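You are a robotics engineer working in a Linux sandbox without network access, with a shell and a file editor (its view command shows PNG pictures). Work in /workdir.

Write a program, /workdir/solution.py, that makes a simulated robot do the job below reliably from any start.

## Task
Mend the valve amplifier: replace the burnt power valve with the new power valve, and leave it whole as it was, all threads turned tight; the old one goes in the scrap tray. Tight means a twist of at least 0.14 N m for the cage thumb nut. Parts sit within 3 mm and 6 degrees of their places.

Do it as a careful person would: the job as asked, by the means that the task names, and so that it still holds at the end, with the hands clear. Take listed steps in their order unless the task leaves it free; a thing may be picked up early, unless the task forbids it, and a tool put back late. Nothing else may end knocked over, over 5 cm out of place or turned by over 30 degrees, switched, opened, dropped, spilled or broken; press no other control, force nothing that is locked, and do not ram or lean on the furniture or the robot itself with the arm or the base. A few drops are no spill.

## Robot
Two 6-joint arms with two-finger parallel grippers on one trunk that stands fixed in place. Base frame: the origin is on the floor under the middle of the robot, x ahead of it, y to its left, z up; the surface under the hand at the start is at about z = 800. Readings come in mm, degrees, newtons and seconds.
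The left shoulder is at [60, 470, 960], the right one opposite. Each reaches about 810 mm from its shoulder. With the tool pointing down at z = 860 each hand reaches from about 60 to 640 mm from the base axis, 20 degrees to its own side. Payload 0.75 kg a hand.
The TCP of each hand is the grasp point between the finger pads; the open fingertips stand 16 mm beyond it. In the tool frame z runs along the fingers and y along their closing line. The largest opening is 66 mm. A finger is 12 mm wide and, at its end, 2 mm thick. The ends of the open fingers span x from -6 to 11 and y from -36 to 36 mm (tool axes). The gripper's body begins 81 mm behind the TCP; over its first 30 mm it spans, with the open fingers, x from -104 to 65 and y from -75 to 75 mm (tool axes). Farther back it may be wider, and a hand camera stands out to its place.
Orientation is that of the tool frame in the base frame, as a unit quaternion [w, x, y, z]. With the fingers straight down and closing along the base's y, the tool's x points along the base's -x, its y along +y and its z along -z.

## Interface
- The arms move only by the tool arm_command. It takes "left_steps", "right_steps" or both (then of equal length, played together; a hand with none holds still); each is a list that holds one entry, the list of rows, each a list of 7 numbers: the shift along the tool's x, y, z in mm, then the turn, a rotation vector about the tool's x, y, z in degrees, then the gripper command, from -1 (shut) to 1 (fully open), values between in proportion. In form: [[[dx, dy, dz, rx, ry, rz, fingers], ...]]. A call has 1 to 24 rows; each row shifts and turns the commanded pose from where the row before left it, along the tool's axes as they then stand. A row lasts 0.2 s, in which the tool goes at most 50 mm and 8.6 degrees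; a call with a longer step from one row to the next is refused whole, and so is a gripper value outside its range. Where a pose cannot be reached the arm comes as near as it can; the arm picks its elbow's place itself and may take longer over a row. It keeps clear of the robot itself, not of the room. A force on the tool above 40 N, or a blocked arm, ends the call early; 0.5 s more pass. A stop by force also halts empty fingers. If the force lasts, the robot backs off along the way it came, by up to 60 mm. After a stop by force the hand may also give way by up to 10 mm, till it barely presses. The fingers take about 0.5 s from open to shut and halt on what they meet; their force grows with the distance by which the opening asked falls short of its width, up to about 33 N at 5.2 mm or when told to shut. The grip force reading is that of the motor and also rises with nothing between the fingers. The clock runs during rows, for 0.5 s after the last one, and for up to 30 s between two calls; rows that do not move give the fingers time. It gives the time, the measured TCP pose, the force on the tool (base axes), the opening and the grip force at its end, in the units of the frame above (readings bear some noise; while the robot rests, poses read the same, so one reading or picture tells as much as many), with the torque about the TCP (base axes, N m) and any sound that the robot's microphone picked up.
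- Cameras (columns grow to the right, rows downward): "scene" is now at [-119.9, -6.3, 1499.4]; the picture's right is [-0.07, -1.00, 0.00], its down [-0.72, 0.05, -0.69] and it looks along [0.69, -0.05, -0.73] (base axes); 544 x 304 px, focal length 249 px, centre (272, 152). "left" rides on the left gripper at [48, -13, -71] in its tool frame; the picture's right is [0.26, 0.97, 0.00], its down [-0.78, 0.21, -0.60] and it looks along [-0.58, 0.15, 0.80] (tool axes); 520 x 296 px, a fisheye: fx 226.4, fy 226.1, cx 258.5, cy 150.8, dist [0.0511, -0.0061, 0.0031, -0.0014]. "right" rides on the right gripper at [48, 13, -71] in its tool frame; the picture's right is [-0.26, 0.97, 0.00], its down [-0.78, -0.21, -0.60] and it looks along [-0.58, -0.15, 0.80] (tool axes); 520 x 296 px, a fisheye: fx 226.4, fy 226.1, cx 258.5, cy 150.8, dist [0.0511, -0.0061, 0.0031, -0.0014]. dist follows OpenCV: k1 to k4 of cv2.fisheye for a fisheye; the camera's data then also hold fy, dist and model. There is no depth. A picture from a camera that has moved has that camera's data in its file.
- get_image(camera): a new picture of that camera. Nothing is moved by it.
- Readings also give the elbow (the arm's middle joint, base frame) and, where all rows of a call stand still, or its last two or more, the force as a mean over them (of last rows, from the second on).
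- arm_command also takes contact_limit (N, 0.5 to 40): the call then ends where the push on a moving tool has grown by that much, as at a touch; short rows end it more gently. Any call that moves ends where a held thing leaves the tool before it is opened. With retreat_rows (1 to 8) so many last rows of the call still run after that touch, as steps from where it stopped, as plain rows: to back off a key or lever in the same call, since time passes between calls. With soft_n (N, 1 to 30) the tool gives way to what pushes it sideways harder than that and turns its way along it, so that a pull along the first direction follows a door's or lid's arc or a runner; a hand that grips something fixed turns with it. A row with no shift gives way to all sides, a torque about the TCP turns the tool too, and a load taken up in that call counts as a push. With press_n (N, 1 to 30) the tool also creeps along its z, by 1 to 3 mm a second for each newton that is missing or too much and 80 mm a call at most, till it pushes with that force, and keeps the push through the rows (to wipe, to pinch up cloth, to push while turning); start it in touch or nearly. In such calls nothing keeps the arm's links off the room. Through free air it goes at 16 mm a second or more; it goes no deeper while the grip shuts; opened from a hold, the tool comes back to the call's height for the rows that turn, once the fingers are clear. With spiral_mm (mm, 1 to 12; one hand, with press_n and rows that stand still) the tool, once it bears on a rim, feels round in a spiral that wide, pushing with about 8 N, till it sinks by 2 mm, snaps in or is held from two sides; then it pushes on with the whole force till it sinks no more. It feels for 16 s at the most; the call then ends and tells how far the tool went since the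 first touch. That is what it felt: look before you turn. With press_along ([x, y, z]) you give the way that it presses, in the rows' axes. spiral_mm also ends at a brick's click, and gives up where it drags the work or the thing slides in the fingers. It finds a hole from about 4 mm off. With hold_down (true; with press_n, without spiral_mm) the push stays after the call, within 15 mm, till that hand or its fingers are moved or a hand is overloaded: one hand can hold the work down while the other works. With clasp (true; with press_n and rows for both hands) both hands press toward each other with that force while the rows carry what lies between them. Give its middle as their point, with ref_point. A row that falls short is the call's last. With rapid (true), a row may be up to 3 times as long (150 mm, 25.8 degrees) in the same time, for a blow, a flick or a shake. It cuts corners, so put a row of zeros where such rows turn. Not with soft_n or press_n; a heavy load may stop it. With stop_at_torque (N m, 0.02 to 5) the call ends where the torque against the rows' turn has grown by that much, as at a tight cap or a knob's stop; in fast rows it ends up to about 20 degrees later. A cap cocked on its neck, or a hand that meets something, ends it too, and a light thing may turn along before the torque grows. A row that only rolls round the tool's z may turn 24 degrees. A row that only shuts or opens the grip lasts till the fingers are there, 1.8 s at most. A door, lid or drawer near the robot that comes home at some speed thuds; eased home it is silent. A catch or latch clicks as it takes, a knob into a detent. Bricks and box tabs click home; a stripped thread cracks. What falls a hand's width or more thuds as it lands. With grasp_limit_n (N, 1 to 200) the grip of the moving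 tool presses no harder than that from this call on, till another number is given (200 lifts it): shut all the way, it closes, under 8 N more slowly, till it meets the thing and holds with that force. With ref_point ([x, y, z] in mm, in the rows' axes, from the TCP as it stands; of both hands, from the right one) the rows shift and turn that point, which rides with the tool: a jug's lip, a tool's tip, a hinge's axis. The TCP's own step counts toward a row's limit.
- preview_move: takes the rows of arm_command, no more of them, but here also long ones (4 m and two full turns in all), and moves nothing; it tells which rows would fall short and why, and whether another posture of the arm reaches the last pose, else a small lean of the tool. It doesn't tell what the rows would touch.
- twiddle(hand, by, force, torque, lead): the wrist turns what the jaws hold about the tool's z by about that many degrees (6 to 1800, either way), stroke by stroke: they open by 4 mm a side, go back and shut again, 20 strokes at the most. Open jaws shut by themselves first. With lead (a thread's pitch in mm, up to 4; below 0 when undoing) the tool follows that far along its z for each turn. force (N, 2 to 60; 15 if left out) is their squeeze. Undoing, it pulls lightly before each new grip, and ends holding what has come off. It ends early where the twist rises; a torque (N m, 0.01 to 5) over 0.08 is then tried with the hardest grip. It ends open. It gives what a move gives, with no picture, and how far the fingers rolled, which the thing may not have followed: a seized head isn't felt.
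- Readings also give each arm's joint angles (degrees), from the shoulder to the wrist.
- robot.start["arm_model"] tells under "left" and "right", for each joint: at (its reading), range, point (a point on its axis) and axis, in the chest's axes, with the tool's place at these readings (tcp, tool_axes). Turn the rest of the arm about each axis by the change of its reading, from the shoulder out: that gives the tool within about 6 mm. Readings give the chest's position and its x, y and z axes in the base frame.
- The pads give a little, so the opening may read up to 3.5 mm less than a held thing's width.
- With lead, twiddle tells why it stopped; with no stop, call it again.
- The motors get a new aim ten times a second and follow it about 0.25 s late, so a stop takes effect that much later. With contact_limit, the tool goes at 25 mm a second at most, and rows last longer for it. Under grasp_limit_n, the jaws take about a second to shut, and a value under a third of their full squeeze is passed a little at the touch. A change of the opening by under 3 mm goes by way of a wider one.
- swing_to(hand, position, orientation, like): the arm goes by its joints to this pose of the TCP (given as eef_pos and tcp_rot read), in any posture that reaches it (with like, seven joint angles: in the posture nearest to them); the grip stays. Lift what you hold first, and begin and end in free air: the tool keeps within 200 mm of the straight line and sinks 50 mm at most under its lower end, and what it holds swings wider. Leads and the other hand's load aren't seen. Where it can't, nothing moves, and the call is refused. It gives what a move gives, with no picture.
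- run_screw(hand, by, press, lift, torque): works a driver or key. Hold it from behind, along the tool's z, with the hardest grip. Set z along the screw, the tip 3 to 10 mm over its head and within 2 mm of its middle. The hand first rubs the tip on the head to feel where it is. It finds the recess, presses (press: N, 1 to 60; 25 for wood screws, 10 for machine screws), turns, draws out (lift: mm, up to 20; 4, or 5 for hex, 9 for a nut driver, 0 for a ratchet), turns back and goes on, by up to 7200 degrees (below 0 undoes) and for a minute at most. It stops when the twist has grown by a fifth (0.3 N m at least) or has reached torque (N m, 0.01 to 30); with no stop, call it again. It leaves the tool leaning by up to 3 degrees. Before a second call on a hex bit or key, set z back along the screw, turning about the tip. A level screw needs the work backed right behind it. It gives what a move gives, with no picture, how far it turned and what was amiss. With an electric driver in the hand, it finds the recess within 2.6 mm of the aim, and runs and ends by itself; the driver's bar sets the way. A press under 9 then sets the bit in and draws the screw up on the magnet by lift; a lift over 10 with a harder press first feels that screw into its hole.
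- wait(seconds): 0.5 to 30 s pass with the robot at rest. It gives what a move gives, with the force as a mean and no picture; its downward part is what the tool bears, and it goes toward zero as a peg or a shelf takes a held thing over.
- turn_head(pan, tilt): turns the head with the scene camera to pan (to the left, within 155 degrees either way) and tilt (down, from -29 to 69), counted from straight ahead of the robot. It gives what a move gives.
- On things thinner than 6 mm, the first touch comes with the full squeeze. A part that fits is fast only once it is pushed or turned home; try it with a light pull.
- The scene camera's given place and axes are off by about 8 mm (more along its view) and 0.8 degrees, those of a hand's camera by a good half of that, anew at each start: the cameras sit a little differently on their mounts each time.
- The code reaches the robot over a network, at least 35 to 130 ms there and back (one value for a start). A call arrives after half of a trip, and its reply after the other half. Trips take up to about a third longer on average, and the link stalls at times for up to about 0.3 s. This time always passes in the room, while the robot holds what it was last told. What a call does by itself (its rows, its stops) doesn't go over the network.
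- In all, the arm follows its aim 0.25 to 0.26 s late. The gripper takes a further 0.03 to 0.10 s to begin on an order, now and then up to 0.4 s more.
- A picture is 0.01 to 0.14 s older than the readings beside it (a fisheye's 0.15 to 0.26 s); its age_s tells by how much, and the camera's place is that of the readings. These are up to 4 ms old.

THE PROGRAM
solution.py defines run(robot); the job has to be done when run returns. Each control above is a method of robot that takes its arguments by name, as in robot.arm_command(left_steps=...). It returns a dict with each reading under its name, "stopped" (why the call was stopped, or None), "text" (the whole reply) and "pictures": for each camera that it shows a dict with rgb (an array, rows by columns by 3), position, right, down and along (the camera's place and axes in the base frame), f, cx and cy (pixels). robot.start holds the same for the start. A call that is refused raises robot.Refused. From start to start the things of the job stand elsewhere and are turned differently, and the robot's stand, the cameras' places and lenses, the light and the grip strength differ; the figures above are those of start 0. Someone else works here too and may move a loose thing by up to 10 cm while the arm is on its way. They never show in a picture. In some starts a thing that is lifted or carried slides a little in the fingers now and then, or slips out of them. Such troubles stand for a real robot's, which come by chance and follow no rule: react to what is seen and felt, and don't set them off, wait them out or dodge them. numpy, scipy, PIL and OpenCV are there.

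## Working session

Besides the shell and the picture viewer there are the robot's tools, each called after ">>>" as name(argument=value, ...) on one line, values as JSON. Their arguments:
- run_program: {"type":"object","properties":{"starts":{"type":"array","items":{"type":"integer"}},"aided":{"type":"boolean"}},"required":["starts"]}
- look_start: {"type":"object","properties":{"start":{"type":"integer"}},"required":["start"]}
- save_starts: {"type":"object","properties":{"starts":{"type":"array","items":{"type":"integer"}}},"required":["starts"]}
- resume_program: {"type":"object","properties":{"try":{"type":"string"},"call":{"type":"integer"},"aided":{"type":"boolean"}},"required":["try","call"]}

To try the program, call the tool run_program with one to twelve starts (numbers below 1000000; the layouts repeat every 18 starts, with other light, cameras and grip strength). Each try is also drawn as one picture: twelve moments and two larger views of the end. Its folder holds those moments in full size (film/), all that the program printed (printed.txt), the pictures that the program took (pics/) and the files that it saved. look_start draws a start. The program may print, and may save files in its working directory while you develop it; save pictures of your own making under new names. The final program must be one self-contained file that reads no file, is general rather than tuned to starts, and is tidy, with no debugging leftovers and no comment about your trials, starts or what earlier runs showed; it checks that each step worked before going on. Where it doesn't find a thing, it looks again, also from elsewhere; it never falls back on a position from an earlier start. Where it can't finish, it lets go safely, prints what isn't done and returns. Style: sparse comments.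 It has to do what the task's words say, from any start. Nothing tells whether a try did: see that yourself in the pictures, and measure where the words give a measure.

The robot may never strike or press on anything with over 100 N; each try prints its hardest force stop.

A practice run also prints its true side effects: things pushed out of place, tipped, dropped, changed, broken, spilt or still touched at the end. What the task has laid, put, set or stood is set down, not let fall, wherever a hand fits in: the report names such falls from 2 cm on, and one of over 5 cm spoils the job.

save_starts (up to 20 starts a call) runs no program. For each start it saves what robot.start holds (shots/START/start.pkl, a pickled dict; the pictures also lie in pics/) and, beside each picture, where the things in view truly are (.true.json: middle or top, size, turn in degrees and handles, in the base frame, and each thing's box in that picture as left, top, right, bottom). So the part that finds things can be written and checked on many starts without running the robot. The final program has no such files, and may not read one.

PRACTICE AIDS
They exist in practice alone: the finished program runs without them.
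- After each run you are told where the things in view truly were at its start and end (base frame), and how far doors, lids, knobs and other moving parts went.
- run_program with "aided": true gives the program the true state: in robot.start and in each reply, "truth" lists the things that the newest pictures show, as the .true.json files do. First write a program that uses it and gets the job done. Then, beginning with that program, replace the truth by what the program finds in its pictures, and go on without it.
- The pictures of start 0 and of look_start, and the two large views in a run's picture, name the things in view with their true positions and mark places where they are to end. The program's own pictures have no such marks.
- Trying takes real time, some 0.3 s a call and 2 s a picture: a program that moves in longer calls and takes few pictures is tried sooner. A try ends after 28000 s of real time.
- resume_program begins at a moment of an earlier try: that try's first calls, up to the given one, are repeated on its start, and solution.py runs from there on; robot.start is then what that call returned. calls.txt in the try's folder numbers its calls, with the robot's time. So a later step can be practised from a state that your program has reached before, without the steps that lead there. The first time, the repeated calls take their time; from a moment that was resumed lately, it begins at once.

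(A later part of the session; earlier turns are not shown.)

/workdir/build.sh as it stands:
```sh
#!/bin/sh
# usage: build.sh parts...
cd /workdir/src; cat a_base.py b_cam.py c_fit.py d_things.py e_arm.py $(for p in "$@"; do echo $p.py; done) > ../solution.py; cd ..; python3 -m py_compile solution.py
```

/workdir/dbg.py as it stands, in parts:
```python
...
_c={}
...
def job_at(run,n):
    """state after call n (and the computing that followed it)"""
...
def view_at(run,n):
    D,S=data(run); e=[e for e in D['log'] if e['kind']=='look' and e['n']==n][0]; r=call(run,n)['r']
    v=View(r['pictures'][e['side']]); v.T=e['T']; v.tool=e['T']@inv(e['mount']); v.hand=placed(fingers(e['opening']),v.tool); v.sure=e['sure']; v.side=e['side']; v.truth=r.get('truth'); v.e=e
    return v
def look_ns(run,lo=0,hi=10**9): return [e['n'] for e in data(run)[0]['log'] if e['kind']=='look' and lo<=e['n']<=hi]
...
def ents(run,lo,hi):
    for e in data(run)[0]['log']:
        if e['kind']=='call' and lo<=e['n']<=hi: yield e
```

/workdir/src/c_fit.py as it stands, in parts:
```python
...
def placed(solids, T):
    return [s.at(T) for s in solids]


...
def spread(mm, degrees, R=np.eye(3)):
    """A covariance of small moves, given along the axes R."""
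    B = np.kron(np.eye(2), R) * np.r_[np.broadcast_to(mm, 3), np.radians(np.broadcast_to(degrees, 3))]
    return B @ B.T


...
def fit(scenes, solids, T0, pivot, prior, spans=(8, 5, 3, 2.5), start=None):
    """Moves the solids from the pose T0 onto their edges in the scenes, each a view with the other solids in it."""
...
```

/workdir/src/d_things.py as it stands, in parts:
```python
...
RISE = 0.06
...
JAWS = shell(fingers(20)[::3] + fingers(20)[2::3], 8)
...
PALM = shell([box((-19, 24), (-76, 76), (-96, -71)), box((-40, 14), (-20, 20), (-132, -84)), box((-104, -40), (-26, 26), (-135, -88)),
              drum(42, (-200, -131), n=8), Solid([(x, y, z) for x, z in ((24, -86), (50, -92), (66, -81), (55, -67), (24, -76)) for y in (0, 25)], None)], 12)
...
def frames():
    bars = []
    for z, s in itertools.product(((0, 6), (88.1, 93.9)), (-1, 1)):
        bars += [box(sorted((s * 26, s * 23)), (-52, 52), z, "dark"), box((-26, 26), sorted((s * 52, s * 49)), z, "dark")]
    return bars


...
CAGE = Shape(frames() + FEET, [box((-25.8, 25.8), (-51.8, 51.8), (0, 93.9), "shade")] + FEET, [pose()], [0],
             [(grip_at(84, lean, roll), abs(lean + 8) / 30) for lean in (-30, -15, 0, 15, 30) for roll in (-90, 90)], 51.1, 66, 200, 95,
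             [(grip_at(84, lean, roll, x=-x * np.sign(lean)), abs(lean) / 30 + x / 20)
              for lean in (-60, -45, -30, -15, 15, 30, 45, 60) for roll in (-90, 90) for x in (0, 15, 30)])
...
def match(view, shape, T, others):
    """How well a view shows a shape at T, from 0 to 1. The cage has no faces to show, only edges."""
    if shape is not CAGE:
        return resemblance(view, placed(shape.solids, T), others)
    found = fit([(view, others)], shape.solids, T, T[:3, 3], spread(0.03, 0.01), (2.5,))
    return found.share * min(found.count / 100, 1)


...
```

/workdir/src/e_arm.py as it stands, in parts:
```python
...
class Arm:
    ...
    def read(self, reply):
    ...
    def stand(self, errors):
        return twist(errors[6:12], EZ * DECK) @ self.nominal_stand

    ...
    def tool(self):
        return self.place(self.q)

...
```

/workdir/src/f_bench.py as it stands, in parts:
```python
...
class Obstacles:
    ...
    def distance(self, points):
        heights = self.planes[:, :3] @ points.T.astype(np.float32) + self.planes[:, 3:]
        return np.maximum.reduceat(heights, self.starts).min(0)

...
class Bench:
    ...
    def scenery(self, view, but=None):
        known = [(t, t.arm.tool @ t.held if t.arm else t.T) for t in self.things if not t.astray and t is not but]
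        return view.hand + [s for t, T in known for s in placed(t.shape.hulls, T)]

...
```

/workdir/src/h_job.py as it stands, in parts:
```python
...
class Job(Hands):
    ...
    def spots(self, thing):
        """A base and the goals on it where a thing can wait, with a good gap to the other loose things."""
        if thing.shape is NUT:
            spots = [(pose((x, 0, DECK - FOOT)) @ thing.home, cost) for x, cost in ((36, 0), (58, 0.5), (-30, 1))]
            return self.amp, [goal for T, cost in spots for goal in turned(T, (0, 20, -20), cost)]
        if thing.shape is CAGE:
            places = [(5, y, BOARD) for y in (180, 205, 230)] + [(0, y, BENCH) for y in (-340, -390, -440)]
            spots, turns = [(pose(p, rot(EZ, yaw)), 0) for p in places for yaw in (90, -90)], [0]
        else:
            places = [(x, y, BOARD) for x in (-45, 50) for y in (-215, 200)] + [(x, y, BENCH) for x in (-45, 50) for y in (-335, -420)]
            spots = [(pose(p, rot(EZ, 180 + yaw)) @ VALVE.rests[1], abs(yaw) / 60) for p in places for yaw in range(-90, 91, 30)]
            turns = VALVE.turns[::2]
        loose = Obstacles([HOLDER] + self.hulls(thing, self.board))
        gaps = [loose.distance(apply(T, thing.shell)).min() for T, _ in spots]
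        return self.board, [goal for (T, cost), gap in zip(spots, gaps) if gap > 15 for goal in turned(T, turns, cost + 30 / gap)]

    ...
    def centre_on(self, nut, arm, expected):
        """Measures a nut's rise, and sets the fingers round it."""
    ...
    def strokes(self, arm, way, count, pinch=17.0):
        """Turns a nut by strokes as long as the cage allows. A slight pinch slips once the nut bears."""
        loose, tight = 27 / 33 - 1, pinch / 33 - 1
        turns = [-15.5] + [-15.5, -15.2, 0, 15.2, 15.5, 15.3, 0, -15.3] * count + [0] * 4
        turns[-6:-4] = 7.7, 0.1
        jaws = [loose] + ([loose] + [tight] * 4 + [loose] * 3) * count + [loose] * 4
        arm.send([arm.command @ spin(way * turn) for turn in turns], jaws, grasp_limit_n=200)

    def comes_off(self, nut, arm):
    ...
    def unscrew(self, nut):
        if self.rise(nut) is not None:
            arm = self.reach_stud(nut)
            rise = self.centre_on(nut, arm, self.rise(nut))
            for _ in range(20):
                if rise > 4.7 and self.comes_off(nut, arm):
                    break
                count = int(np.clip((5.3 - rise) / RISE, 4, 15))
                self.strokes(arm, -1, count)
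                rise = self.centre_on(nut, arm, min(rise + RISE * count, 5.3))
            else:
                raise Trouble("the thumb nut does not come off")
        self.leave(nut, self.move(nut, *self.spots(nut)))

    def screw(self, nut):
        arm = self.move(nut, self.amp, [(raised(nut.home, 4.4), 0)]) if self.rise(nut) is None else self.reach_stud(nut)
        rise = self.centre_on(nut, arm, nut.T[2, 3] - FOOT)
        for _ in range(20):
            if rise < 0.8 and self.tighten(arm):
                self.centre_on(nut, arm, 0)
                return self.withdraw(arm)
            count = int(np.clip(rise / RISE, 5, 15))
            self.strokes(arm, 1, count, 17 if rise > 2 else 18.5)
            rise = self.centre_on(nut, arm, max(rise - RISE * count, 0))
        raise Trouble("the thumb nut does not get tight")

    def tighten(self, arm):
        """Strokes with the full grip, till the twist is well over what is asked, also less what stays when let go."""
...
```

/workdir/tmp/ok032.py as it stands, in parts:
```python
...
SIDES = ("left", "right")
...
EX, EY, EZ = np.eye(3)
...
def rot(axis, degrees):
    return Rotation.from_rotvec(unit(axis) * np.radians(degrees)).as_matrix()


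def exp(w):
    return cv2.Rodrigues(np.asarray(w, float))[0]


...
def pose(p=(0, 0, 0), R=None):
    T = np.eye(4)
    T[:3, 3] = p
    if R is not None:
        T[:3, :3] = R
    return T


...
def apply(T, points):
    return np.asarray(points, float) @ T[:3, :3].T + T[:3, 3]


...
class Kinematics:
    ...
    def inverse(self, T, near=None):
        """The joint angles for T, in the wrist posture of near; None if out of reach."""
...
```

```bash
cd /workdir && ./build.sh f_bench g_hands h_job x_log x_fault && echo '["041_start243", 431, 10]' > resume.json
```

```text
(no output)
```

>>> resume_program(try="041_start243", call=431)

```text
start 243: the program ran to its end; ended at 1181 s after 96 calls; force stops 0; side effects: none; picture: runs/042_start243/film.png
truly, at the start (base frame, mm): valve cage middle [355.0, 180.0, 900.0], turned -90.0 degrees; power valve middle [355.0, 207.0, 895.0], turned -90.0 degrees; power valve middle [521.0, 14.0, 815.0], turned 27.0 degrees; cage thumb nut middle [355.0, 268.0, 864.0], turned -90.0 degrees; cage thumb nut middle [355.0, 92.0, 864.0], turned -90.0 degrees; burnt power valve middle [355.0, 153.0, 895.0], turned -90.0 degrees; scrap tray top [320.0, -20.0, 813.0], turned -90.0 degrees; scrap tray middle [320.0, -20.0, 821.0], turned -90.0 degrees; valve amplifier middle [375.0, 180.0, 854.0], turned -90.0 degrees; amplifier service board middle [360.0, 180.0, 812.0], turned -90.0 degrees; pick punch lever middle [553.0, -150.0, 880.0], turned to -0.0 degrees (shut 0.0, open 10.0); plastic card middle [540.0, -40.0, 801.0], turned -89.0 degrees; guitar bridge middle [530.0, 75.0, 806.0], turned -90.0 degrees; cell tester middle [550.0, 330.0, 814.0], turned -90.0 degrees; pickup bobbin middle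 [525.0, 190.0, 807.0], turned -87.0 degrees; jack plug middle [518.0, 450.0, 807.0], turned -90.0 degrees
truly, at the end (base frame, mm): valve cage middle [354.0, 180.0, 900.0], turned -91.0 degrees; power valve middle [354.0, 207.0, 895.0], turned -91.0 degrees; power valve middle [353.0, 153.0, 895.0], turned -81.0 degrees; cage thumb nut middle [390.0, 268.0, 860.0], turned -3.0 degrees; cage thumb nut middle [387.0, 92.0, 860.0], turned -46.0 degrees; burnt power valve middle [323.0, -20.0, 827.0], turned 3.0 degrees; scrap tray top [320.0, -20.0, 813.0], turned -90.0 degrees; valve amplifier middle [373.0, 180.0, 854.0], turned -91.0 degrees; amplifier service board middle [360.0, 180.0, 812.0], turned -90.0 degrees; amplifier leaflet middle [370.0, 708.0, 933.0], turned -91.0 degrees
truly, parts that move: pick punch lever turns from 0 (shut) to 10 (open) degrees: -0 at the start, -0 to -0 on the way, -0 at the end; cell tester test button slides from 0 (shut) to 3 (open) mm: -0 at the start, -0 to -0 on the way, -0 at the end
trouble: the cage is not where it was
trouble: the cage needs another grip
trouble: the cage needs another grip
```

```bash
cd /workdir && grep -v ' look ' runs/042_start243/notes.txt | sed 's/  */ /g' | cut -c1-200
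```

```text
== [431] t=0 step 9 put the cage back
 [431] plan(cage amplifier) -> (left T[ 0. -3.3 84. ]/[127.3 127.3 0. ] T[ 4.59 180.23 808.34]/[ 0. 0. 89.9] 1.00) T=T[ 4.59 180.23 808.34]/[ 0. 0. 89.9]
 [436] check !! Trouble('the cage is not where it was')
 [438] recover() -> None
== [438] t=1016 step 9 put the cage back
 [444] confirm(cage) -> True T=T[ 0.26 234.79 808.31]/[ 0. 0. 86.1]
 [444] find(cage) -> None T=T[ 0.26 234.79 808.31]/[ 0. 0. 86.1]
 [444] plan(cage amplifier) -> None T=T[ 0.26 234.79 808.31]/[ 0. 0. 86.1]
 [444] plan(cage board) -> (left T[ 0. 32.86 82.35]/[ 110.4 -110.4 29.6] T[ 0.26 234.79 808.31]/[ 0. 0. 86.1] 1.00) T=T[ 0.26 234.79 808.31]/[ 0. 0. 86.1]
 [447] check(cage ) -> None T=T[ 0.2 234.14 808.42]/[ 0. -0. 86.1] fit 238 0.73 slid 0.73 [0.21 0.13]
 [450] check(cage 1.50) -> None T=T[ -0.3 233.83 808.52]/[ 0. -0. 86.1] fit 320 0.73 slid 0.76 [0.44 0.23]
 [453] close(cage left) -> None held=T[ 0.02 32.65 82.59]/[ 110.3 -110.4 29.7] F [-0.1 0.1 0.7] o 51.2
 [456] check_held(cage) -> held=T[-0.03 32.72 82.58]/[ 110.2 -110.1 29.7] F [-0.8 -0.5 -2.1] o 51.2 fit 321 0.79 slid 0.79 [0.06 0.1 ]
 [458] check_held(cage) -> held=T[ 0.01 32.74 82.6 ]/[ 110.2 -110.1 29.7] F [ 1.1 -0.8 -0.7] o 51.2 fit 324 0.78 slid 0.77 [0.03 0.04]
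 [461] check_held(cage) -> held=T[ 0.03 32.73 82.61]/[ 110.2 -110. 29.7] F [ 0.8 0. -2.1] o 51.2 fit 301 0.74 slid 0.74 [0.03 0.02]
 [465] lower(cage 4) -> 0.05 held=T[ 0.03 32.73 82.61]/[ 110.2 -110. 29.7] F [-1.8 0.3 13.3] o 51.2
 [466] put(cage board) -> left T=T[ 5. 230. 808.3]/[ 0. 0. 90.]
 [468] check(cage ) -> None T=T[ 6.42 230.18 808.29]/[-0. 0. 90.1] fit 217 0.7 slid 0.7 [0. 0.]
 [470] recover() -> None
== [470] t=1080 step 9 put the cage back
 [470] plan(cage amplifier) -> None T=T[ 6.42 230.18 808.29]/[-0. 0. 90.1]
 [470] plan(cage board) -> (left T[ 0. 33.19 83.15]/[ 119.3 -119.3 15.7] T[ 6.42 230.18 808.29]/[-0. 0. 90.1] 1.00) T=T[ 6.42 230.18 808.29]/[-0. 0. 90.1]
 [472] check(cage ) -> None T=T[ 6.5 229.71 808.29]/[ 0. 0. 89.9] fit 265 0.84 slid 0.83 [0.13 0.01]
 [475] check(cage 1.50) -> None T=T[ 6.51 229.87 808.32]/[ 0. 0. 89.9] fit 307 0.79 slid 0.78 [0.05 0.03]
 [477] close(cage left) -> None held=T[-0.15 32.17 84.13]/[ 119.3 -118.7 16.1] F [-0.8 0.9 -0.3] o 51.2
 [480] check_held(cage) -> held=T[ 0.15 32.44 84.24]/[ 119.7 -119.2 15.7] F [ 0.6 -0.1 -2.9] o 51.2 fit 264 0.7 slid 0.84 [0.57 0.53]
 [482] check_held(cage) -> held=T[ 0.11 32.85 84.27]/[ 119.7 -119.3 15.9] F [ 0.1 -0.4 -1. ] o 51.2 fit 308 0.82 slid 0.83 [0.33 0.43]
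 [484] check_held(cage) -> held=T[ 0.02 33.09 84.19]/[ 119.6 -119.3 16.1] F [-0.6 0.2 -0.2] o 51.2 fit 310 0.83 slid 0.8 [0.81 0.38]
 [488] lower(cage 4) -> -0.25 held=T[ 0.02 33.09 84.19]/[ 119.6 -119.3 16.1] F [ 0. -0.2 9.6] o 51.2
 [489] put(cage board) -> left T=T[ 5. 205. 808.3]/[ 0. 0. 90.]
 [491] check(cage ) -> None T=T[ 6.33 205.01 808.31]/[ 0. 0. 90.2] fit 253 0.82 slid 0.82 [0. 0.]
 [493] recover() -> None
== [493] t=1116 step 9 put the cage back
 [493] plan(cage amplifier) -> (left T[ 0. -3.3 84. ]/[127.3 127.3 0. ] T[ 6.33 205.01 808.31]/[ 0. 0. 90.2] 1.00) T=T[ 6.33 205.01 808.31]/[ 0. 0. 90.2]
 [496] check(cage ) -> None T=T[ 6.41 205.21 808.4 ]/[ 0. 0. 90.4] fit 207 0.64 slid 0.73 [0.84 0.26]
 [501] check(cage 1.50) -> None T=T[ 6.46 205.07 808.49]/[-0. 0. 90.3] fit 254 0.58 slid 0.58 [2.1 0.25]
 [504] close(cage left) -> None held=T[ 0. -2.92 83.75]/[-127.1 -127.2 0.2] F [0.5 0.1 2.3] o 51.2
 [507] check_held(cage) -> held=T[ 0.05 -2.83 83.6 ]/[-127.1 -127.2 0. ] F [-0.4 0.8 -0.6] o 51.2 fit 255 0.61 slid 0.57 [0.17 0.2 ]
 [509] check_held(cage) -> held=T[ 0.02 -2.7 83.52]/[-127.1 -127.2 0. ] F [-2.1 1.7 -1.7] o 51.2 fit 259 0.64 slid 0.64 [0.12 0.22]
 [512] check_held(cage) -> held=T[ 0.03 -2.6 83.53]/[-127.2 -127.2 -0. ] F [-0.1 0.1 -1.8] o 51.2 fit 158 0.56 slid 0.57 [0.09 0.16]
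 [521] lower(cage 13.20) -> 0.52 held=T[ 0.03 -2.6 83.53]/[-127.2 -127.2 -0. ] F [ 2.3 -2.3 9.9] o 51.2
 [521] goes_in(cage 9.20) -> True held=T[ 0.03 -2.6 83.53]/[-127.2 -127.2 -0. ]
 [522] put(cage amplifier 9.20) -> left T=T[ -2.08 0.09 852.7 ]/[ 0. 0. -0.8]
 [524] check(cage ) -> None T=T[ -1.4 -0.38 852.75]/[ 0. 0. -0.6] fit 134 0.47 slid 0.45 [0.24 0.07]
 [526] recover() -> None
calls 527 cpu 27.981576346 clock 1180.6
```

```bash
cd /workdir && sed -i 's/for y in (180, 205, 230)\]/for y in (180, 205)]/' src/h_job.py && ./build.sh f_bench g_hands h_job x_log x_fault && grep '==' runs/032_start243/notes.txt && echo '["032_start243", 365, 11, ["drop","nut",0.3]]' > resume.json
```

```text
== [0] t=0 step 0 find the amplifier
== [54] t=127 step 1 find the scrap tray
== [60] t=138 step 2 find the new valve
== [71] t=163 step 3 take a thumb nut off
== [158] t=384 step 4 take a thumb nut off
== [244] t=606 step 5 lift the cage off
== [266] t=644 step 6 tell which valve is burnt
== [268] t=648 step 7 put the burnt valve in the tray
== [304] t=724 step 8 fit the new valve
== [336] t=783 step 9 put the cage back
== [365] t=834 step 10 screw a thumb nut on tight
== [511] t=1206 step 11 screw a thumb nut on tight
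```

>>> resume_program(try="032_start243", call=365)

```text
start 243: the program ran to its end; ended at 1771 s after 324 calls; force stops 0; side effects: none; picture: runs/043_start243/film.png
truly, at the start (base frame, mm): valve cage middle [355.0, 180.0, 900.0], turned -90.0 degrees; power valve middle [355.0, 207.0, 895.0], turned -90.0 degrees; power valve middle [521.0, 14.0, 815.0], turned 27.0 degrees; cage thumb nut middle [355.0, 268.0, 864.0], turned -90.0 degrees; cage thumb nut middle [355.0, 92.0, 864.0], turned -90.0 degrees; burnt power valve middle [355.0, 153.0, 895.0], turned -90.0 degrees; scrap tray top [320.0, -20.0, 813.0], turned -90.0 degrees; scrap tray middle [320.0, -20.0, 821.0], turned -90.0 degrees; valve amplifier middle [375.0, 180.0, 854.0], turned -90.0 degrees; amplifier service board middle [360.0, 180.0, 812.0], turned -90.0 degrees; pick punch lever middle [553.0, -150.0, 880.0], turned to -0.0 degrees (shut 0.0, open 10.0); plastic card middle [540.0, -40.0, 801.0], turned -89.0 degrees; guitar bridge middle [530.0, 75.0, 806.0], turned -90.0 degrees; cell tester middle [550.0, 330.0, 814.0], turned -90.0 degrees; pickup bobbin middle [525.0, 190.0, 807.0], turned -87.0 degrees; jack plug middle [518.0, 450.0, 807.0], turned -90.0 degrees
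truly, at the end (base frame, mm): valve cage middle [347.0, 184.0, 900.0], turned -96.0 degrees; power valve middle [349.0, 211.0, 895.0], turned -96.0 degrees; power valve middle [344.0, 157.0, 895.0], turned -26.0 degrees; cage thumb nut middle [337.0, 96.0, 864.0], turned -103.0 degrees; burnt power valve middle [317.0, -20.0, 828.0], turned -1.0 degrees; scrap tray top [321.0, -19.0, 813.0], turned -90.0 degrees; valve amplifier middle [366.0, 182.0, 854.0], turned -96.0 degrees; amplifier service board middle [361.0, 182.0, 812.0], turned -90.0 degrees; amplifier leaflet middle [370.0, 708.0, 933.0], turned -91.0 degrees; jack plug middle [518.0, 450.0, 807.0], turned -90.0 degrees
truly, parts that move: pick punch lever turns from 0 (shut) to 10 (open) degrees: -0 at the start, -0 to -0 on the way, -0 at the end; cell tester test button slides from 0 (shut) to 3 (open) mm: -0 at the start, -0 to -0 on the way, -0 at the end
trouble: the thumb nut has slipped from the fingers
trouble: the thumb nut does not get tight
trouble: the thumb nut is not on its stud
```

```bash
cd /workdir && grep -v ' look ' runs/043_start243/notes.txt | sed 's/  */ /g' | cut -c1-200 | head -70
```

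```text
== [365] t=0 step 10 screw a thumb nut on tight
 [365] plan(thumb nut amplifier) -> (left T[ 0. 0. 21.6]/[ 0. 180. 0.] T[ 32.92 -87.78 852.7 ]/[-0. 0. 89.2] 1.00) T=T[ 32.92 -87.78 852.7 ]/[-0. 0. 89.2]
 [369] check(thumb nut ) -> None T=T[ 32.36 -88.03 852.71]/[-0. 0. 89.1] fit 27 0.87 slid 0.81 [0.06 0. ]
 [374] check(thumb nut 1.50) -> None T=T[ 32.59 -88.11 852.72]/[-0. 0. 89.1] fit 38 0.88 slid 0.91 [0.09 0. ]
 [379] close(thumb nut left) -> None held=T[ 0.24 0. 22.51]/[ 0.1 -179.9 0.2] F [ 1.3 0.2 -0.2] o 20.4
 [382] check_held(thumb nut) -> held=T[ 0.25 -0.03 22.47]/[ 0.1 -179.9 0.2] F [ 2.5 -2.9 -0.3] o 20.4 fit 40 1.0 slid 0.98 [1.53 0.49]
DROP at T[ 29.34 -87.57 893.42]/[ 0.1 0.2 89.2]
 [387] check_held !! Trouble('the thumb nut has slipped from the fingers')
 [387] put !! Trouble('the thumb nut has slipped from the fingers')
 [389] recover() -> None
== [389] t=872 step 10 screw a thumb nut on tight
 [396] confirm(thumb nut) -> True T=T[ 29.09 -88.14 852.71]/[ 0. -0. -0.]
 [396] find(thumb nut) -> None T=T[ 29.09 -88.14 852.71]/[ 0. -0. -0.]
 [396] plan(thumb nut amplifier) -> (left T[ 0. 0. 21.6]/[ 0. 180. 0.] T[ 29.09 -88.14 852.71]/[ 0. -0. 90.] 1.00) T=T[ 29.09 -88.14 852.71]/[ 0. -0. -0.]
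 [399] check(thumb nut ) -> None T=T[ 28.91 -87.95 852.73]/[ 0. -0. 89.9] fit 25 0.81 slid 0.74 [0.62 0. ]
 [402] check(thumb nut 1.50) -> None T=T[ 28.78 -87.7 852.74]/[ 0. -0. 89.9] fit 37 0.86 slid 0.84 [0.16 0. ]
 [404] close(thumb nut left) -> None held=T[-0.18 0. 21.99]/[ -0.1 -179.9 0.1] F [-0.1 -0.6 -0.7] o 20.4
 [407] check_held(thumb nut) -> held=T[-0.18 -0.04 21.95]/[ -0.1 -179.9 0.1] F [ 2.6 -2.7 -0.2] o 20.4 fit 40 1.0 slid 1.0 [1.39 0.32]
 [409] check_held(thumb nut) -> held=T[-0.14 -0.02 21.96]/[ -0.1 -179.9 0.1] F [-2.4 2.6 -1.3] o 20.4 fit 38 0.95 slid 0.95 [1.2 0.7]
 [413] check_held(thumb nut) -> held=T[-0.13 -0.02 21.94]/[ -0.1 -179.9 0.1] F [-1.7 1.8 -0.4] o 20.4 fit 40 1.0 slid 1.0 [1.13 0.1 ]
 [417] lower(thumb nut 4) -> -0.11 held=T[-0.13 -0.02 21.94]/[ -0.1 -179.9 0.1] F [-2.1 5.8 11.3] o 20.3
 [418] put(thumb nut amplifier 0.00) -> left T=T[ -3.17 -87.79 861.1 ]/[ 0. 0. 89.1]
 [423] centre_on(thumb nut left 4.40) -> 5.54 T=T[ -2.75 -88.04 862.24]/[ 0. 0. 89.1]
 [431] centre_on(thumb nut left 4.64) -> 4.76 T=T[ -2.95 -88.11 861.46]/[ 0. -0. 89.1]
 [439] centre_on(thumb nut left 3.86) -> 3.83 T=T[ -3.43 -88.27 860.53]/[-0. -0. 89.]
 [447] centre_on(thumb nut left 2.93) -> 2.94 T=T[ -3.79 -88.23 859.64]/[-0. -0. 88.9]
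 [455] centre_on(thumb nut left 2.04) -> 1.98 T=T[ -3.95 -88.29 858.68]/[ 0. -0. 88.8]
 [465] centre_on(thumb nut left 1.08) -> 1.11 T=T[ -4.45 -88.35 857.81]/[ 0. -0. 88.8]
 [475] centre_on(thumb nut left 0.21) -> 1.18 T=T[ -5.34 -88.12 857.88]/[-0. -0. 88.6]
 [483] centre_on(thumb nut left 0.28) -> 0.98 T=T[ -6.07 -88.3 857.68]/[-0. -0. 88.4]
 [493] centre_on(thumb nut left 0.08) -> 0.88 T=T[ -7.02 -88.2 857.58]/[-0. -0. 88.2]
 [500] centre_on(thumb nut left 0.04) -> 0.84 T=T[ -7.89 -88.1 857.54]/[-0. -0. 88.]
 [508] centre_on(thumb nut left 0.00) -> 1.06 T=T[ -8.43 -88.15 857.76]/[-0. -0. 87.8]
 [516] centre_on(thumb nut left 0.16) -> 1.28 T=T[ -8.91 -87.81 857.98]/[-0. -0. 87.6]
 [524] centre_on(thumb nut left 0.38) -> 0.93 T=T[ -9.38 -87.74 857.63]/[-0. -0. 87.4]
 [534] centre_on(thumb nut left 0.03) -> 1.23 T=T[ -9.86 -87.38 857.93]/[-0. -0. 87.2]
 [542] centre_on(thumb nut left 0.33) -> 1.39 T=T[-10.29 -86.98 858.09]/[-0. -0. 87.1]
 [550] centre_on(thumb nut left 0.49) -> 1.43 T=T[-10.48 -86.64 858.13]/[-0. 0. 86.9]
 [558] centre_on(thumb nut left 0.53) -> 1.18 T=T[-10.9 -86.41 857.88]/[-0. -0. 86.7]
 [566] centre_on(thumb nut left 0.28) -> 1.20 T=T[-11.2 -86.2 857.9]/[-0. -0. 86.6]
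 [574] centre_on(thumb nut left 0.30) -> 1.03 T=T[-11.52 -85.76 857.73]/[-0. 0. 86.5]
 [588] centre_on(thumb nut left 0.13) -> 0.92 T=T[-11.81 -85.52 857.62]/[-0. 0. 86.3]
 [596] centre_on(thumb nut left 0.02) -> 0.80 T=T[-12.61 -85.35 857.5 ]/[-0. -0. 86.1]
 [598] recover() -> None
== [598] t=1549 step 10 screw a thumb nut on tight
 [601] check(thumb nut ) -> None T=T[-12.45 -84.93 857.5 ]/[-0. -0. 86.1] fit 28 0.88 slid 0.94 [0.11 0. ]
 [604] check(thumb nut 1.50) -> None T=T[-12.41 -85.05 857.5 ]/[-0. -0. 86.] fit 38 0.88 slid 0.84 [0.25 0. ]
 [609] centre_on(thumb nut left 0.80) -> 0.89 T=T[-12.38 -85.25 857.59]/[ 0. 0. 86.]
 [619] centre_on(thumb nut left 0.05) -> 1.07 T=T[-13.6 -85.19 857.77]/[-0. -0. 85.8]
 [627] centre_on(thumb nut left 0.17) -> 1.06 T=T[-14.18 -85.03 857.76]/[-0. -0. 85.6]
 [636] centre_on(thumb nut left 0.16) -> 0.82 T=T[-14.9 -84.88 857.52]/[-0. -0. 85.4]
 [646] centre_on(thumb nut left 0.04) -> 1.10 T=T[-16.19 -84.85 857.8 ]/[-0. -0. 85.3]
 [653] centre_on !! Trouble('the thumb nut is not on its stud')
 [655] recover() -> None
== [655] t=1719 step 10 screw a thumb nut on tight
 [662] confirm(thumb nut) -> True T=T[-17.06 -83.76 856.86]/[-0. -0. 85.1]
 [662] find(thumb nut) -> None T=T[-17.06 -83.76 856.86]/[-0. -0. 85.1]
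 [665] check(thumb nut ) -> None T=T[-16.96 -83.88 856.88]/[-0. -0. 84.9] fit 24 0.77 slid 0.84 [0.23 0. ]
 [668] check(thumb nut 1.50) -> None T=T[-17.16 -83.78 856.9 ]/[-0. -0. 84.7] fit 37 0.86 slid 0.88 [0.12 0. ]
 [677] centre_on(thumb nut left 0.20) -> 0.72 T=T[-17.42 -84.28 857.42]/[-0. -0. 84.5]
 [683] tighten(left) -> True
 [685] centre_on(thumb nut left 0) -> 1.01 T=T[-17.31 -84.14 857.71]/[ 0. 0. 84.4]
 [688] recover() -> None
calls 689 cpu 12.298622866 clock 1771.1
```

```bash
cd /workdir && for r in runs/027_* runs/031_* runs/032_*; do echo -n "$r: "; awk '/^==/{if ($0 ~ /step (3|4|10|11) /) printf "| "} /centre_on/{match($0,/-> [-0-9.]+/); printf "%s ", substr($0,RSTART+3,RLENGTH-3)} /tighten/{printf "%s ", ($0 ~ /True/ ? "T":"f")}' $r/notes.txt; echo; done | cut -c6-260
```

```text
027_start0: | 0.20 1.00 1.73 2.67 3.51 4.05 4.95 5.04 5.37 | 0.07 0.86 1.58 2.52 3.24 3.92 4.77 4.69 | 4.91 4.67 4.05 3.13 2.35 1.68 0.81 0.17 T 0.22 | 4.60 4.11 3.71 3.08 2.06 1.22 0.64 f 0.07 T 0.10 
027_start1: | 0.56 0.93 1.98 2.25 3.19 4.07 4.71 5.33 | 0.46 1.09 1.82 2.62 3.64 4.20 4.98 5.35 | 5.04 4.21 3.66 3.09 2.33 1.58 0.68 f 0.43 T 0.36 | 5.27 4.42 3.61 2.84 2.10 1.61 0.71 f 0.35 T 0.38 
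027_start2: | 0.48 1.07 1.77 2.37 3.39 4.09 4.70 5.16 5.36 | -0.21 0.86 1.42 2.50 2.93 4.06 4.76 4.89 | 5.14 4.40 3.58 3.00 1.99 1.41 0.51 T 0.24 | 4.88 4.11 3.46 2.50 1.78 0.84 0.23 f -0.30 T -0.06 
027_start3: | 0.18 0.90 1.43 2.40 2.82 3.59 4.23 4.77 | 0.50 0.68 1.92 2.66 3.29 3.99 4.79 5.20 | 4.94 4.00 3.63 2.61 1.74 1.16 0.41 f -0.05 T -0.17 | 5.36 4.72 3.69 2.88 2.22 1.51 0.73 f 0.20 T 0.21 
027_start6: | 0.54 1.21 1.83 2.51 3.45 4.29 5.00 5.39 5.52 | 0.52 1.60 2.26 2.83 3.64 4.46 4.72 5.20 5.58 | 5.56 4.28 3.92 3.18 2.34 1.67 0.38 f 0.67 T 0.42 | 5.27 4.65 3.99 3.05 2.36 1.81 1.03 0.52 T 0.48 
027_start7: | -0.17 1.20 2.24 2.90 3.65 4.20 4.80 5.00 | 0.37 1.25 2.01 2.64 3.67 4.47 5.04 5.11 5.65 | 5.11 4.34 3.54 2.69 2.05 1.29 0.52 f 0.39 T 0.46 | 5.17 4.82 4.07 3.08 2.49 1.67 0.97 0.84 0.73 T 0.55 
031_start184: | 0.59 1.65 2.41 3.76 4.38 5.43 5.87 | 0.16 1.50 2.48 3.27 3.96 5.44 5.47 | 5.63 4.62 3.51 3.16 1.47 0.69 f 0.59 T 0.28 | 5.32 4.46 3.50 2.52 1.49 0.66 f 0.25 T 0.53 
031_start224: | 0.64 1.62 2.47 3.55 4.39 5.33 4.74 | 0.32 1.40 2.27 3.49 4.04 5.19 4.87 | 5.36 4.43 3.67 2.54 1.51 0.63 f 0.58 T 0.39 | 4.88 4.61 3.39 2.37 1.51 0.67 f 0.32 T 0.33 
031_start281: | 0.73 1.60 2.19 3.21 4.31 5.33 5.32 4.77 | 0.77 1.53 2.60 3.99 4.42 5.40 5.60 | 5.46 4.48 3.58 2.82 1.44 0.39 f 0.72 T 0.66 | 5.40 4.62 3.73 2.74 2.04 0.92 0.78 T 0.57 
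032_start203: | 1.20 1.41 2.03 3.35 4.23 5.01 5.52 | 0.52 1.21 2.01 2.75 4.30 4.85 5.78 | 5.48 4.17 3.41 2.70 1.45 0.80 f 0.30 T 0.32 | 5.19 4.38 3.23 2.59 1.40 0.65 f 0.27 T 0.52 
032_start243: | 1.00 1.95 2.78 3.62 4.65 5.30 5.46 5.55 | 0.72 1.39 2.39 3.63 4.58 5.15 5.42 5.66 | 5.50 4.59 3.69 2.84 2.14 0.99 1.11 0.96 1.18 0.56 T 0.52 | 5.44 4.74 3.39 2.52 1.58 0.74 f 0.63 T 0.73 
032_start262: | 0.48 1.44 2.07 3.41 3.85 4.60 5.43 | 0.28 1.03 1.93 3.04 3.80 4.59 5.15 | 5.09 4.26 3.10 2.50 1.78 0.47 f 0.30 T 0.45 | 4.94 4.07 3.03 2.29 1.45 0.42 f -0.03 T 0.24 
032_start301: | 0.10 1.07 1.90 2.76 3.73 4.84 5.28 | 0.64 1.34 2.16 3.01 3.81 4.86 5.41 | 5.07 4.14 3.18 2.34 1.14 0.27 f 0.59 T 0.46 | 4.98 4.15 3.10 2.45 1.56 0.70 f 0.33 T 0.09 
032_start320: | 0.62 1.12 2.07 3.01 4.15 4.59 5.31 | 0.22 1.36 2.18 3.10 3.94 5.00 5.33 | 5.16 4.57 3.09 2.05 1.41 0.47 f 0.20 T 0.38 | 5.17 4.26 3.73 2.49 1.62 0.87 0.19 T 0.39 
032_start339: | 0.71 1.47 2.09 2.94 3.80 4.89 5.33 | 0.25 1.16 2.05 2.77 3.97 4.56 4.61 5.44 | 5.27 4.23 3.41 2.69 1.37 0.57 f 0.35 T 0.27 | 4.78 4.28 3.28 2.46 1.45 0.47 f 0.20 T 0.14 
032_start358: | 0.60 1.34 2.21 3.19 3.95 5.42 4.98 | 0.81 1.26 2.51 3.45 4.09 5.17 5.22 | 5.35 4.38 3.61 2.57 1.41 0.53 f 0.45 T 0.71 | 5.33 4.69 3.78 2.55 1.88 0.93 0.70 T 0.27 
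032_start377: | -0.06 0.71 1.87 2.63 3.40 4.67 5.11 | 0.24 0.47 1.52 2.97 3.80 4.50 4.55 4.73 | 4.94 3.76 2.98 1.99 0.86 0.15 f 0.09 T -0.16 | 4.81 3.92 3.06 2.39 1.44 0.74 f -0.11 f 0.04 T -0.14 
032_start390: | 0.46 1.39 2.37 3.09 4.06 5.08 5.20 | 0.38 1.58 2.57 3.47 4.64 5.25 5.02 5.57 5.74 
```

```bash
cd /workdir && export OMP_NUM_THREADS=1 && cat > t.py <<'E'
from dbg import *
import glob,re,dbg
for run in sorted(glob.glob('runs/03[12]_*')):
    L=open(run+'/notes.txt').read().split('\n'); run=run[5:]; last=None
    for l in L:
        m=re.match(r'\s+\[(\d+)\] (centre_on|comes_off).*-> (\S+)',l)
        if not m: continue
        n=int(m[1])
        if m[2]=='comes_off':
            o=[]
            for e in ents(run,last+1,n):
                for s in SIDES:
                    if s+'_steps' in e['kw']: o.append((e['r'][s+'_eef_pos'][2],e['r'][s+'_wrist_force'][2]))
            o=np.array(o); print(run[9:],rise,m[3],' '.join('%.1f/%.1f'%(z-o[0,0],f) for z,f in o[:4]))
        else: rise=m[3]
        last=n
    dbg._c.clear()
E
python3 t.py
```

```text
184 5.43 False 0.0/0.1 0.5/-11.0 -0.3/2.4 -0.1/-1.2
184 5.87 True 0.0/-0.1 6.3/-0.6 6.8/-1.7 36.7/-1.5
184 5.44 False 0.0/-0.8 0.3/-12.3 -0.1/0.8 -1.0/-0.9
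184 5.47 True 0.0/1.4 2.5/-2.3 4.4/-2.3 4.9/-1.6
224 5.33 False 0.0/-0.2 0.1/-5.8 4.9/-15.0 0.1/8.2
224 4.74 True 0.0/0.3 2.0/-2.3 4.7/-1.6 5.3/-2.1
224 5.19 False 0.0/-0.4 1.0/-13.6 -0.1/4.1 -1.3/1.0
224 4.87 True 0.0/0.3 2.6/-1.0 4.7/-1.7 4.9/-0.9
281 5.33 False 0.0/1.1 1.5/-15.9 0.2/0.5 0.1/0.1
281 5.32 False 0.0/0.0 1.8/-9.2 -0.1/4.9 0.0/0.9
281 4.77 True 0.0/-0.2 4.7/-2.4 5.2/-2.1 35.0/-1.9
281 5.40 False 0.0/0.4 0.2/-11.0 0.0/0.5 -0.1/0.5
281 5.60 True 0.0/0.3 1.7/-1.5 4.6/-2.5 5.0/-3.2
203 5.01 False 0.0/1.6 0.2/-11.4 0.0/0.9 0.0/0.1
203 5.52 True 0.0/0.1 1.4/-1.0 2.1/-2.1 5.0/-2.1
203 4.85 False 0.0/1.1 0.1/-13.5 0.0/-0.1 0.1/-0.2
203 5.78 True 0.0/-0.5 1.1/-3.0 4.8/-2.9 5.2/-1.1
243 5.30 False 0.0/-1.4 0.2/-9.7 0.1/2.4 -0.1/-1.0
243 5.46 False 0.0/1.0 0.1/-13.0 -0.1/-0.7 0.1/-0.5
243 5.55 True 0.0/0.4 2.2/-3.0 3.3/-1.7 3.8/-1.6
243 5.15 False 0.0/0.1 0.5/-13.3 -0.1/8.6 -0.4/2.0
243 5.42 False 0.0/-0.9 0.2/-11.0 -0.1/2.9 0.1/1.3
243 5.66 True 0.0/1.5 2.8/-2.2 5.1/-2.1 5.1/-1.8
262 5.43 True 0.0/0.5 3.0/-0.2 4.9/-0.4 5.3/-2.2
262 5.15 True 0.0/2.5 2.5/-3.2 3.0/-2.0 3.4/-0.9
301 4.84 False 0.0/-0.6 0.3/-8.0 0.0/0.6 -1.3/1.2
301 5.28 True 0.0/0.0 4.2/-2.5 4.7/-2.0 36.4/-0.4
301 4.86 False 0.0/-0.2 0.1/-13.8 -0.1/2.0 0.0/-0.8
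301 5.41 True 0.0/-0.1 2.3/-2.6 5.2/-2.6 5.5/-1.8
320 5.31 True 0.0/0.5 1.1/-2.6 4.4/-2.2 5.0/-1.6
320 5.00 False 0.0/-0.6 0.4/-12.5 -0.2/9.8 -1.2/1.3
320 5.33 True 0.0/3.7 1.8/-2.5 4.9/-2.3 5.4/-2.2
339 4.89 False 0.0/0.4 0.0/-9.3 0.1/-0.9 0.3/-0.2
339 5.33 True 0.0/-0.1 1.9/-2.1 5.4/-1.4 6.2/-2.2
339 5.44 True 0.0/-0.2 1.4/-2.0 3.4/-1.8 3.7/-2.0
358 5.42 False 0.0/0.4 0.2/-9.1 0.0/1.7 -0.1/-0.2
358 4.98 True 0.0/0.2 1.8/-1.6 2.8/-2.2 5.4/-3.0
358 5.17 False 0.0/0.7 0.2/-14.8 0.1/0.4 0.0/1.0
358 5.22 True 0.0/0.6 3.8/-2.5 4.2/-2.4 33.9/-0.5
377 5.11 True 0.0/0.3 2.2/-1.0 3.3/-1.4 4.4/-2.3
377 4.73 True 0.0/-0.8 3.3/-1.5 3.8/-2.2 31.0/0.1
390 5.08 False 0.0/-0.2 0.2/-11.2 0.0/0.4 0.0/-0.8
390 5.20 True 0.0/-0.7 1.0/-1.3 2.8/-2.8 7.6/-2.0
390 5.25 False 0.0/4.5 0.3/-14.1 0.2/-0.8 0.2/0.8
390 5.02 False 0.0/-0.4 0.1/-8.1 -0.1/2.7 0.0/-0.2
390 5.57 False 0.0/-0.1 0.3/-8.8 0.2/0.5 0.1/0.1
390 5.74 True 0.0/0.1 3.3/-1.9 3.7/-1.4 31.9/-1.2
```

```bash
cd /workdir && python3 - <<'E'
p='src/h_job.py'; s=open(p).read()
s=s.replace('''            rise = self.centre_on(nut, arm, self.rise(nut))
            for _ in range(20):
                if rise > 4.7 and self.comes_off(nut, arm):
                    break
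                count = int(np.clip((5.3 - rise) / RISE, 4, 15))
                self.strokes(arm, -1, count)
                rise = self.centre_on(nut, arm, min(rise + RISE * count, 5.3))
''','''            before, rise = -np.inf, self.centre_on(nut, arm, self.rise(nut))
            for _ in range(20):
                if (rise > 4.7 or 3.5 < rise < before + 0.2) and self.comes_off(nut, arm):
                    break
                count = int(np.clip((5.3 - rise) / RISE, 4, 15))
                self.strokes(arm, -1, count)
                before, rise = rise, self.centre_on(nut, arm, min(rise + RISE * count, 5.3))
''')
s=s.replace('''            if rise < 0.8 and self.tighten(arm):''','''            if rise < 1.8 and self.tighten(arm):''')
s=s.replace('''            count = int(np.clip(rise / RISE, 5, 15))''','''            count = int(np.clip((rise - 0.5) / RISE, 5, 15))''')
open(p,'w').write(s)
E
./build.sh f_bench g_hands h_job x_log x_fault && echo '["032_start243", 266, 8, ["drop","burnt",0.5]]' > resume.json
```

```text
(no output)
```

>>> resume_program(try="032_start243", call=266)

```text
start 243: the program ran to its end; ended at 882 s after 103 calls; force stops 0; side effects: none; picture: runs/044_start243/film.png
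truly, at the start (base frame, mm): valve cage middle [355.0, 180.0, 900.0], turned -90.0 degrees; power valve middle [355.0, 207.0, 895.0], turned -90.0 degrees; power valve middle [521.0, 14.0, 815.0], turned 27.0 degrees; cage thumb nut middle [355.0, 268.0, 864.0], turned -90.0 degrees; cage thumb nut middle [355.0, 92.0, 864.0], turned -90.0 degrees; burnt power valve middle [355.0, 153.0, 895.0], turned -90.0 degrees; scrap tray top [320.0, -20.0, 813.0], turned -90.0 degrees; scrap tray middle [320.0, -20.0, 821.0], turned -90.0 degrees; valve amplifier middle [375.0, 180.0, 854.0], turned -90.0 degrees; amplifier service board middle [360.0, 180.0, 812.0], turned -90.0 degrees; pick punch lever middle [553.0, -150.0, 880.0], turned to -0.0 degrees (shut 0.0, open 10.0); plastic card middle [540.0, -40.0, 801.0], turned -89.0 degrees; guitar bridge middle [530.0, 75.0, 806.0], turned -90.0 degrees; cell tester middle [550.0, 330.0, 814.0], turned -90.0 degrees; pickup bobbin middle [525.0, 190.0, 807.0], turned -87.0 degrees; jack plug middle [518.0, 450.0, 807.0], turned -90.0 degrees
truly, at the end (base frame, mm): valve cage middle [356.0, 415.0, 856.0], turned -1.0 degrees; power valve middle [353.0, 207.0, 895.0], turned -91.0 degrees; power valve middle [521.0, 14.0, 815.0], turned 27.0 degrees; cage thumb nut middle [390.0, 268.0, 860.0], turned -3.0 degrees; cage thumb nut middle [387.0, 92.0, 860.0], turned -46.0 degrees; burnt power valve middle [319.0, -18.0, 827.0], turned -21.0 degrees; scrap tray top [320.0, -20.0, 813.0], turned -90.0 degrees; valve amplifier middle [373.0, 180.0, 854.0], turned -91.0 degrees; amplifier service board middle [360.0, 180.0, 812.0], turned -90.0 degrees; amplifier leaflet middle [370.0, 708.0, 933.0], turned -91.0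 degrees
truly, parts that move: pick punch lever turns from 0 (shut) to 10 (open) degrees: -0 at the start, -0 to -0 on the way, -0 at the end; cell tester test button slides from 0 (shut) to 3 (open) mm: -0 at the start, -0 to -0 on the way, -0 at the end; ukulele g string slides from 0 (shut) to 2 (open) mm: -0 at the start, -0 to -0 on the way, -0 at the end; ukulele c string slides from 0 (shut) to 2 (open) mm: -0 at the start, -0 to -0 on the way, -0 at the end; ukulele e string slides from 0 (shut) to 2 (open) mm: -0 at the start, -0 to -0 on the way, -0 at the end; ultrasonic cleaner power switch turns from -7 (shut) to 7 (open) degrees: -7 at the start, -7 to -7 on the way, -7 at the end; ukulele a string slides from 0 (shut) to 2 (open) mm: -0 at the start, -0 to -0 on the way, -0 at the end
trouble: the burnt valve has slipped from the fingers
```

```bash
cd /workdir && grep -v ' look ' runs/044_start243/notes.txt | sed 's/  */ /g' | cut -c1-200 | head -70
```

```text
== [266] t=0 step 6 tell which valve is burnt
== [268] t=649 step 7 put the burnt valve in the tray
 [270] check(scrap tray ) -> None T=T[ -33.71 -202.29 808.32]/[ 0. 0. 89.8] fit 70 0.79 slid 0.78 [0.1 0.04]
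 [270] tray_is_filled() -> False 0
 [270] plan(burnt valve scrap tray) -> (left T[-4.51 0. 55.15]/[ 0. 110. 0.] T[ -1.51 -27.05 855.5 ]/[ 0. -0. 6.7] 1.00) T=T[ -1.51 -27.05 855.5 ]/[ 0. 0. -0.8]
 [273] check(burnt valve ) -> None T=T[ -1.44 -27. 855.49]/[-0. -0. 6.7] fit 45 0.54 slid 0.52 [0.04 0. ]
 [278] check(burnt valve 1.50) -> None T=T[ -1.39 -27.04 855.5 ]/[-0. -0. 6.7] fit 63 0.49 slid 0.56 [1.79 0. ]
 [283] close(burnt valve left) -> None held=T[-5.19 0.01 55.44]/[ 0.1 109.9 -0.2] F [ 1.7 -1.6 0.5] o 25.6
 [284] SOUND pop
 [286] check_held(burnt valve) -> held=T[-5.22 -0.12 55.28]/[ 0.1 109.8 -0.2] F [ 0. 0.5 -0.4] o 25.5 fit 84 0.66 slid 0.76 [0.89 1.27]
DROP at T[ -43.63 -113.87 908.72]/[-43.5 38. 36.4]
 [291] check_held !! Trouble('the burnt valve has slipped from the fingers')
 [291] put !! Trouble('the burnt valve has slipped from the fingers')
 [293] recover() -> None
== [293] t=706 step 7 put the burnt valve in the tray
 [296] check(scrap tray ) -> None T=T[ -33.32 -202.3 808.32]/[ 0. 0. 89.8] fit 51 0.55 slid 0.61 [1.35 0.03]
 [296] tray_is_filled() -> False 25
 [333] confirm(burnt valve) -> False T=T[ -35.97 -241.31 824.17]/[-70. 70.8 68. ]
 [340] confirm(burnt valve) -> True T=T[ -32.06 -121.41 868.71]/[-54.5 78.8 53.5]
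 [340] find(burnt valve) -> None T=T[ -32.06 -121.41 868.71]/[-54.5 78.8 53.5]
 [340] plan(burnt valve scrap tray) -> (left T[-6. 0. 53.3]/[ 0. 90. 0.] T[ -32.06 -121.41 868.71]/[-54.5 78.8 53.5] 1.00) T=T[ -32.06 -121.41 868.71]/[-54.5 78.8 53.5]
 [345] check(burnt valve ) -> None T=T[ -32.21 -121.54 868.82]/[-54.4 78.8 53.5] fit 81 0.76 slid 0.76 [0.08 0.08]
 [348] check(burnt valve 1.50) -> None T=T[ -32.16 -121.8 869.08]/[-54.4 79.1 53.2] fit 109 0.78 slid 0.77 [0.07 0.11]
 [351] close(burnt valve left) -> None held=T[-4.94 -0.01 54.19]/[-0.1 89.8 0.1] F [-0.3 0.1 1. ] o 25.6
 [354] check_held(burnt valve) -> held=T[-4.92 0.09 54.15]/[-0.1 89.7 0.1] F [-0.7 1.3 -0.8] o 25.6 fit 105 0.75 slid 0.71 [0.51 0.34]
 [356] check_held(burnt valve) -> held=T[-4.9 0.1 54.12]/[-0.1 89.6 0.1] F [-2.9 4. -0.1] o 25.6 fit 102 0.68 slid 0.72 [1.09 0.98]
 [356] check(scrap tray ) -> None T=T[ -36.26 -197.67 808.32]/[ 0. 0. 89.7] fit 24 0.33 slid 0.65 [5.55 0.21]
 [359] check_held(burnt valve) -> held=T[-4.9 0.05 54.14]/[-0.1 89.6 0.1] F [ 0.5 -0.8 -1.5] o 25.6 fit 98 0.62 slid 0.68 [0.45 0.55]
 [361] lower(burnt valve 4) -> 1.75 held=T[-4.9 0.05 54.14]/[-0.1 89.6 0.1] F [ 0.8 -1.2 12.9] o 25.6
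 [362] put(burnt valve scrap tray 0.00) -> left T=T[ -49.97 -234.68 828. ]/[-55.3 79.4 53.4]
 [366] check(scrap tray ) -> None T=T[ -32.75 -200.08 808.32]/[ 0. 0. 89.9] fit 46 0.52 slid 0.68 [1.86 0.47]
 [366] tray_is_filled() -> True 133
 [368] recover() -> None
calls 369 cpu 43.597301795 clock 882.4
```

```bash
cd /workdir && export OMP_NUM_THREADS=1 && cat > t.py <<'E'
from dbg import *
run='044_start243'
A=pose((4.59,180.23,808.34),rot(EZ,89.9)); B=pose((1,235,808.29),rot(EZ,89))
ob=Obstacles(placed(CAGE.hulls,A)); L=set(look_ns(run))
for e in ents(run,267,369):
    n=e['n']
    if n in L:
        j=job_at(run,n); v=view_at(run,n); o=j.scenery(v,j.cage)
        fa=fit([(v,o)],CAGE.solids,A,A[:3,3],spread((1,1,.1),(.03,.03,1)),(3,2.5))
        fb=fit([(v,o)],CAGE.solids,B,B[:3,3],spread((1,1,.1),(.03,.03,1)),(3,2.5))
        if fa.total+fb.total>20: print(n,v.side,v.tool[:3,3].round(),'A',fa.count,fa.total,'B',fb.count,fb.total)
    if e['name']!='arm_command': continue
    j=job_at(run,e['n']-1)
    for a in j.arms:
        rows=e['kw'].get(a.side+'_steps')
        if not rows: continue
        T=a.command; ds=[];q=a.q
        for r in rows[0]:
            T=T@pose(r[:3],exp(np.radians(r[3:6]))); q=a.kin.inverse(T,q)
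            F,joints,_=a.kin.frames(q+a.errors[:6])
            hand=np.vstack([PALM*(1,np.sign(a.nominal_mount[1,3]),1),JAWS+np.outer(np.sign(JAWS[:,1]),EY)*(a.opening/2-10)])
            S=a.stand(a.errors)
            ds.append((ob.distance(apply(S@F,hand)).min().round(), ob.distance(apply(S,np.linspace(joints[2],joints[3],8))).min().round()))
        if np.min(ds)<130: print('   move',e['n'],a.side,round(e['r']['clock'],1),np.min(ds,0))
E
python3 t.py
```

```text
   move 267 left 648.9 [ 28. 245.]
268 left [-70.  35. 998.] A 134 199 B 10 136
   move 269 left 652.5 [ 96. 232.]
   move 272 left 673.1 [114. 186.]
273 left [-47. -30. 923.] A 25 55 B 16 58
   move 274 left 675.0 [119. 184.]
   move 275 left 677.5 [116. 163.]
   move 276 left 678.9 [114. 165.]
   move 277 left 680.2 [114. 165.]
278 left [-11. -29. 912.] A 31 42 B 12 34
   move 279 left 682.5 [112. 160.]
   move 280 left 683.9 [114. 161.]
   move 281 left 685.2 [115. 160.]
   move 282 left 686.5 [114. 161.]
   move 283 left 687.9 [114. 161.]
   move 284 left 689.8 [115. 162.]
   move 285 left 691.6 [113. 171.]
286 left [ -7. -26. 936.] A 17 43 B 0 43
   move 287 left 695.5 [111. 168.]
298 left [-164. -203.  968.] A 13 27 B 7 18
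300 left [-140. -207.  949.] A 5 13 B 2 10
302 left [-170. -163.  953.] A 35 70 B 8 62
310 left [-29. -32. 956.] A 106 139 B 3 144
   move 311 left 745.0 [ 58. 254.]
312 left [ 89. 105. 953.] A 8 283 B 125 235
   move 313 left 750.0 [ 60. 253.]
314 left [ 92.  58. 950.] A 15 223 B 73 129
   move 315 left 755.8 [ 66. 261.]
   move 320 left 764.2 [ 73. 249.]
   move 322 left 768.9 [ 76. 214.]
327 right [ 108. -299.  947.] A 1 12 B 7 20
   move 329 left 791.4 [ 50. 251.]
   move 331 left 796.8 [ 45. 260.]
336 right [-188.  -33.  910.] A 9 86 B 43 67
340 right [  -8. -157.  934.] A 18 49 B 36 58
   move 344 left 841.5 [109. 219.]
345 left [-13. -70. 906.] A 0 13 B 14 21
   move 346 left 843.5 [118. 221.]
   move 347 left 845.9 [117. 195.]
348 left [-13. -72. 878.] A 0 8 B 13 18
   move 349 left 847.9 [116. 190.]
   move 350 left 849.3 [116. 198.]
   move 351 left 850.6 [116. 198.]
   move 352 left 852.5 [116. 206.]
   move 353 left 854.5 [116. 214.]
354 left [-13. -69. 894.] A 0 7 B 9 14
   move 355 left 858.3 [115. 196.]
```

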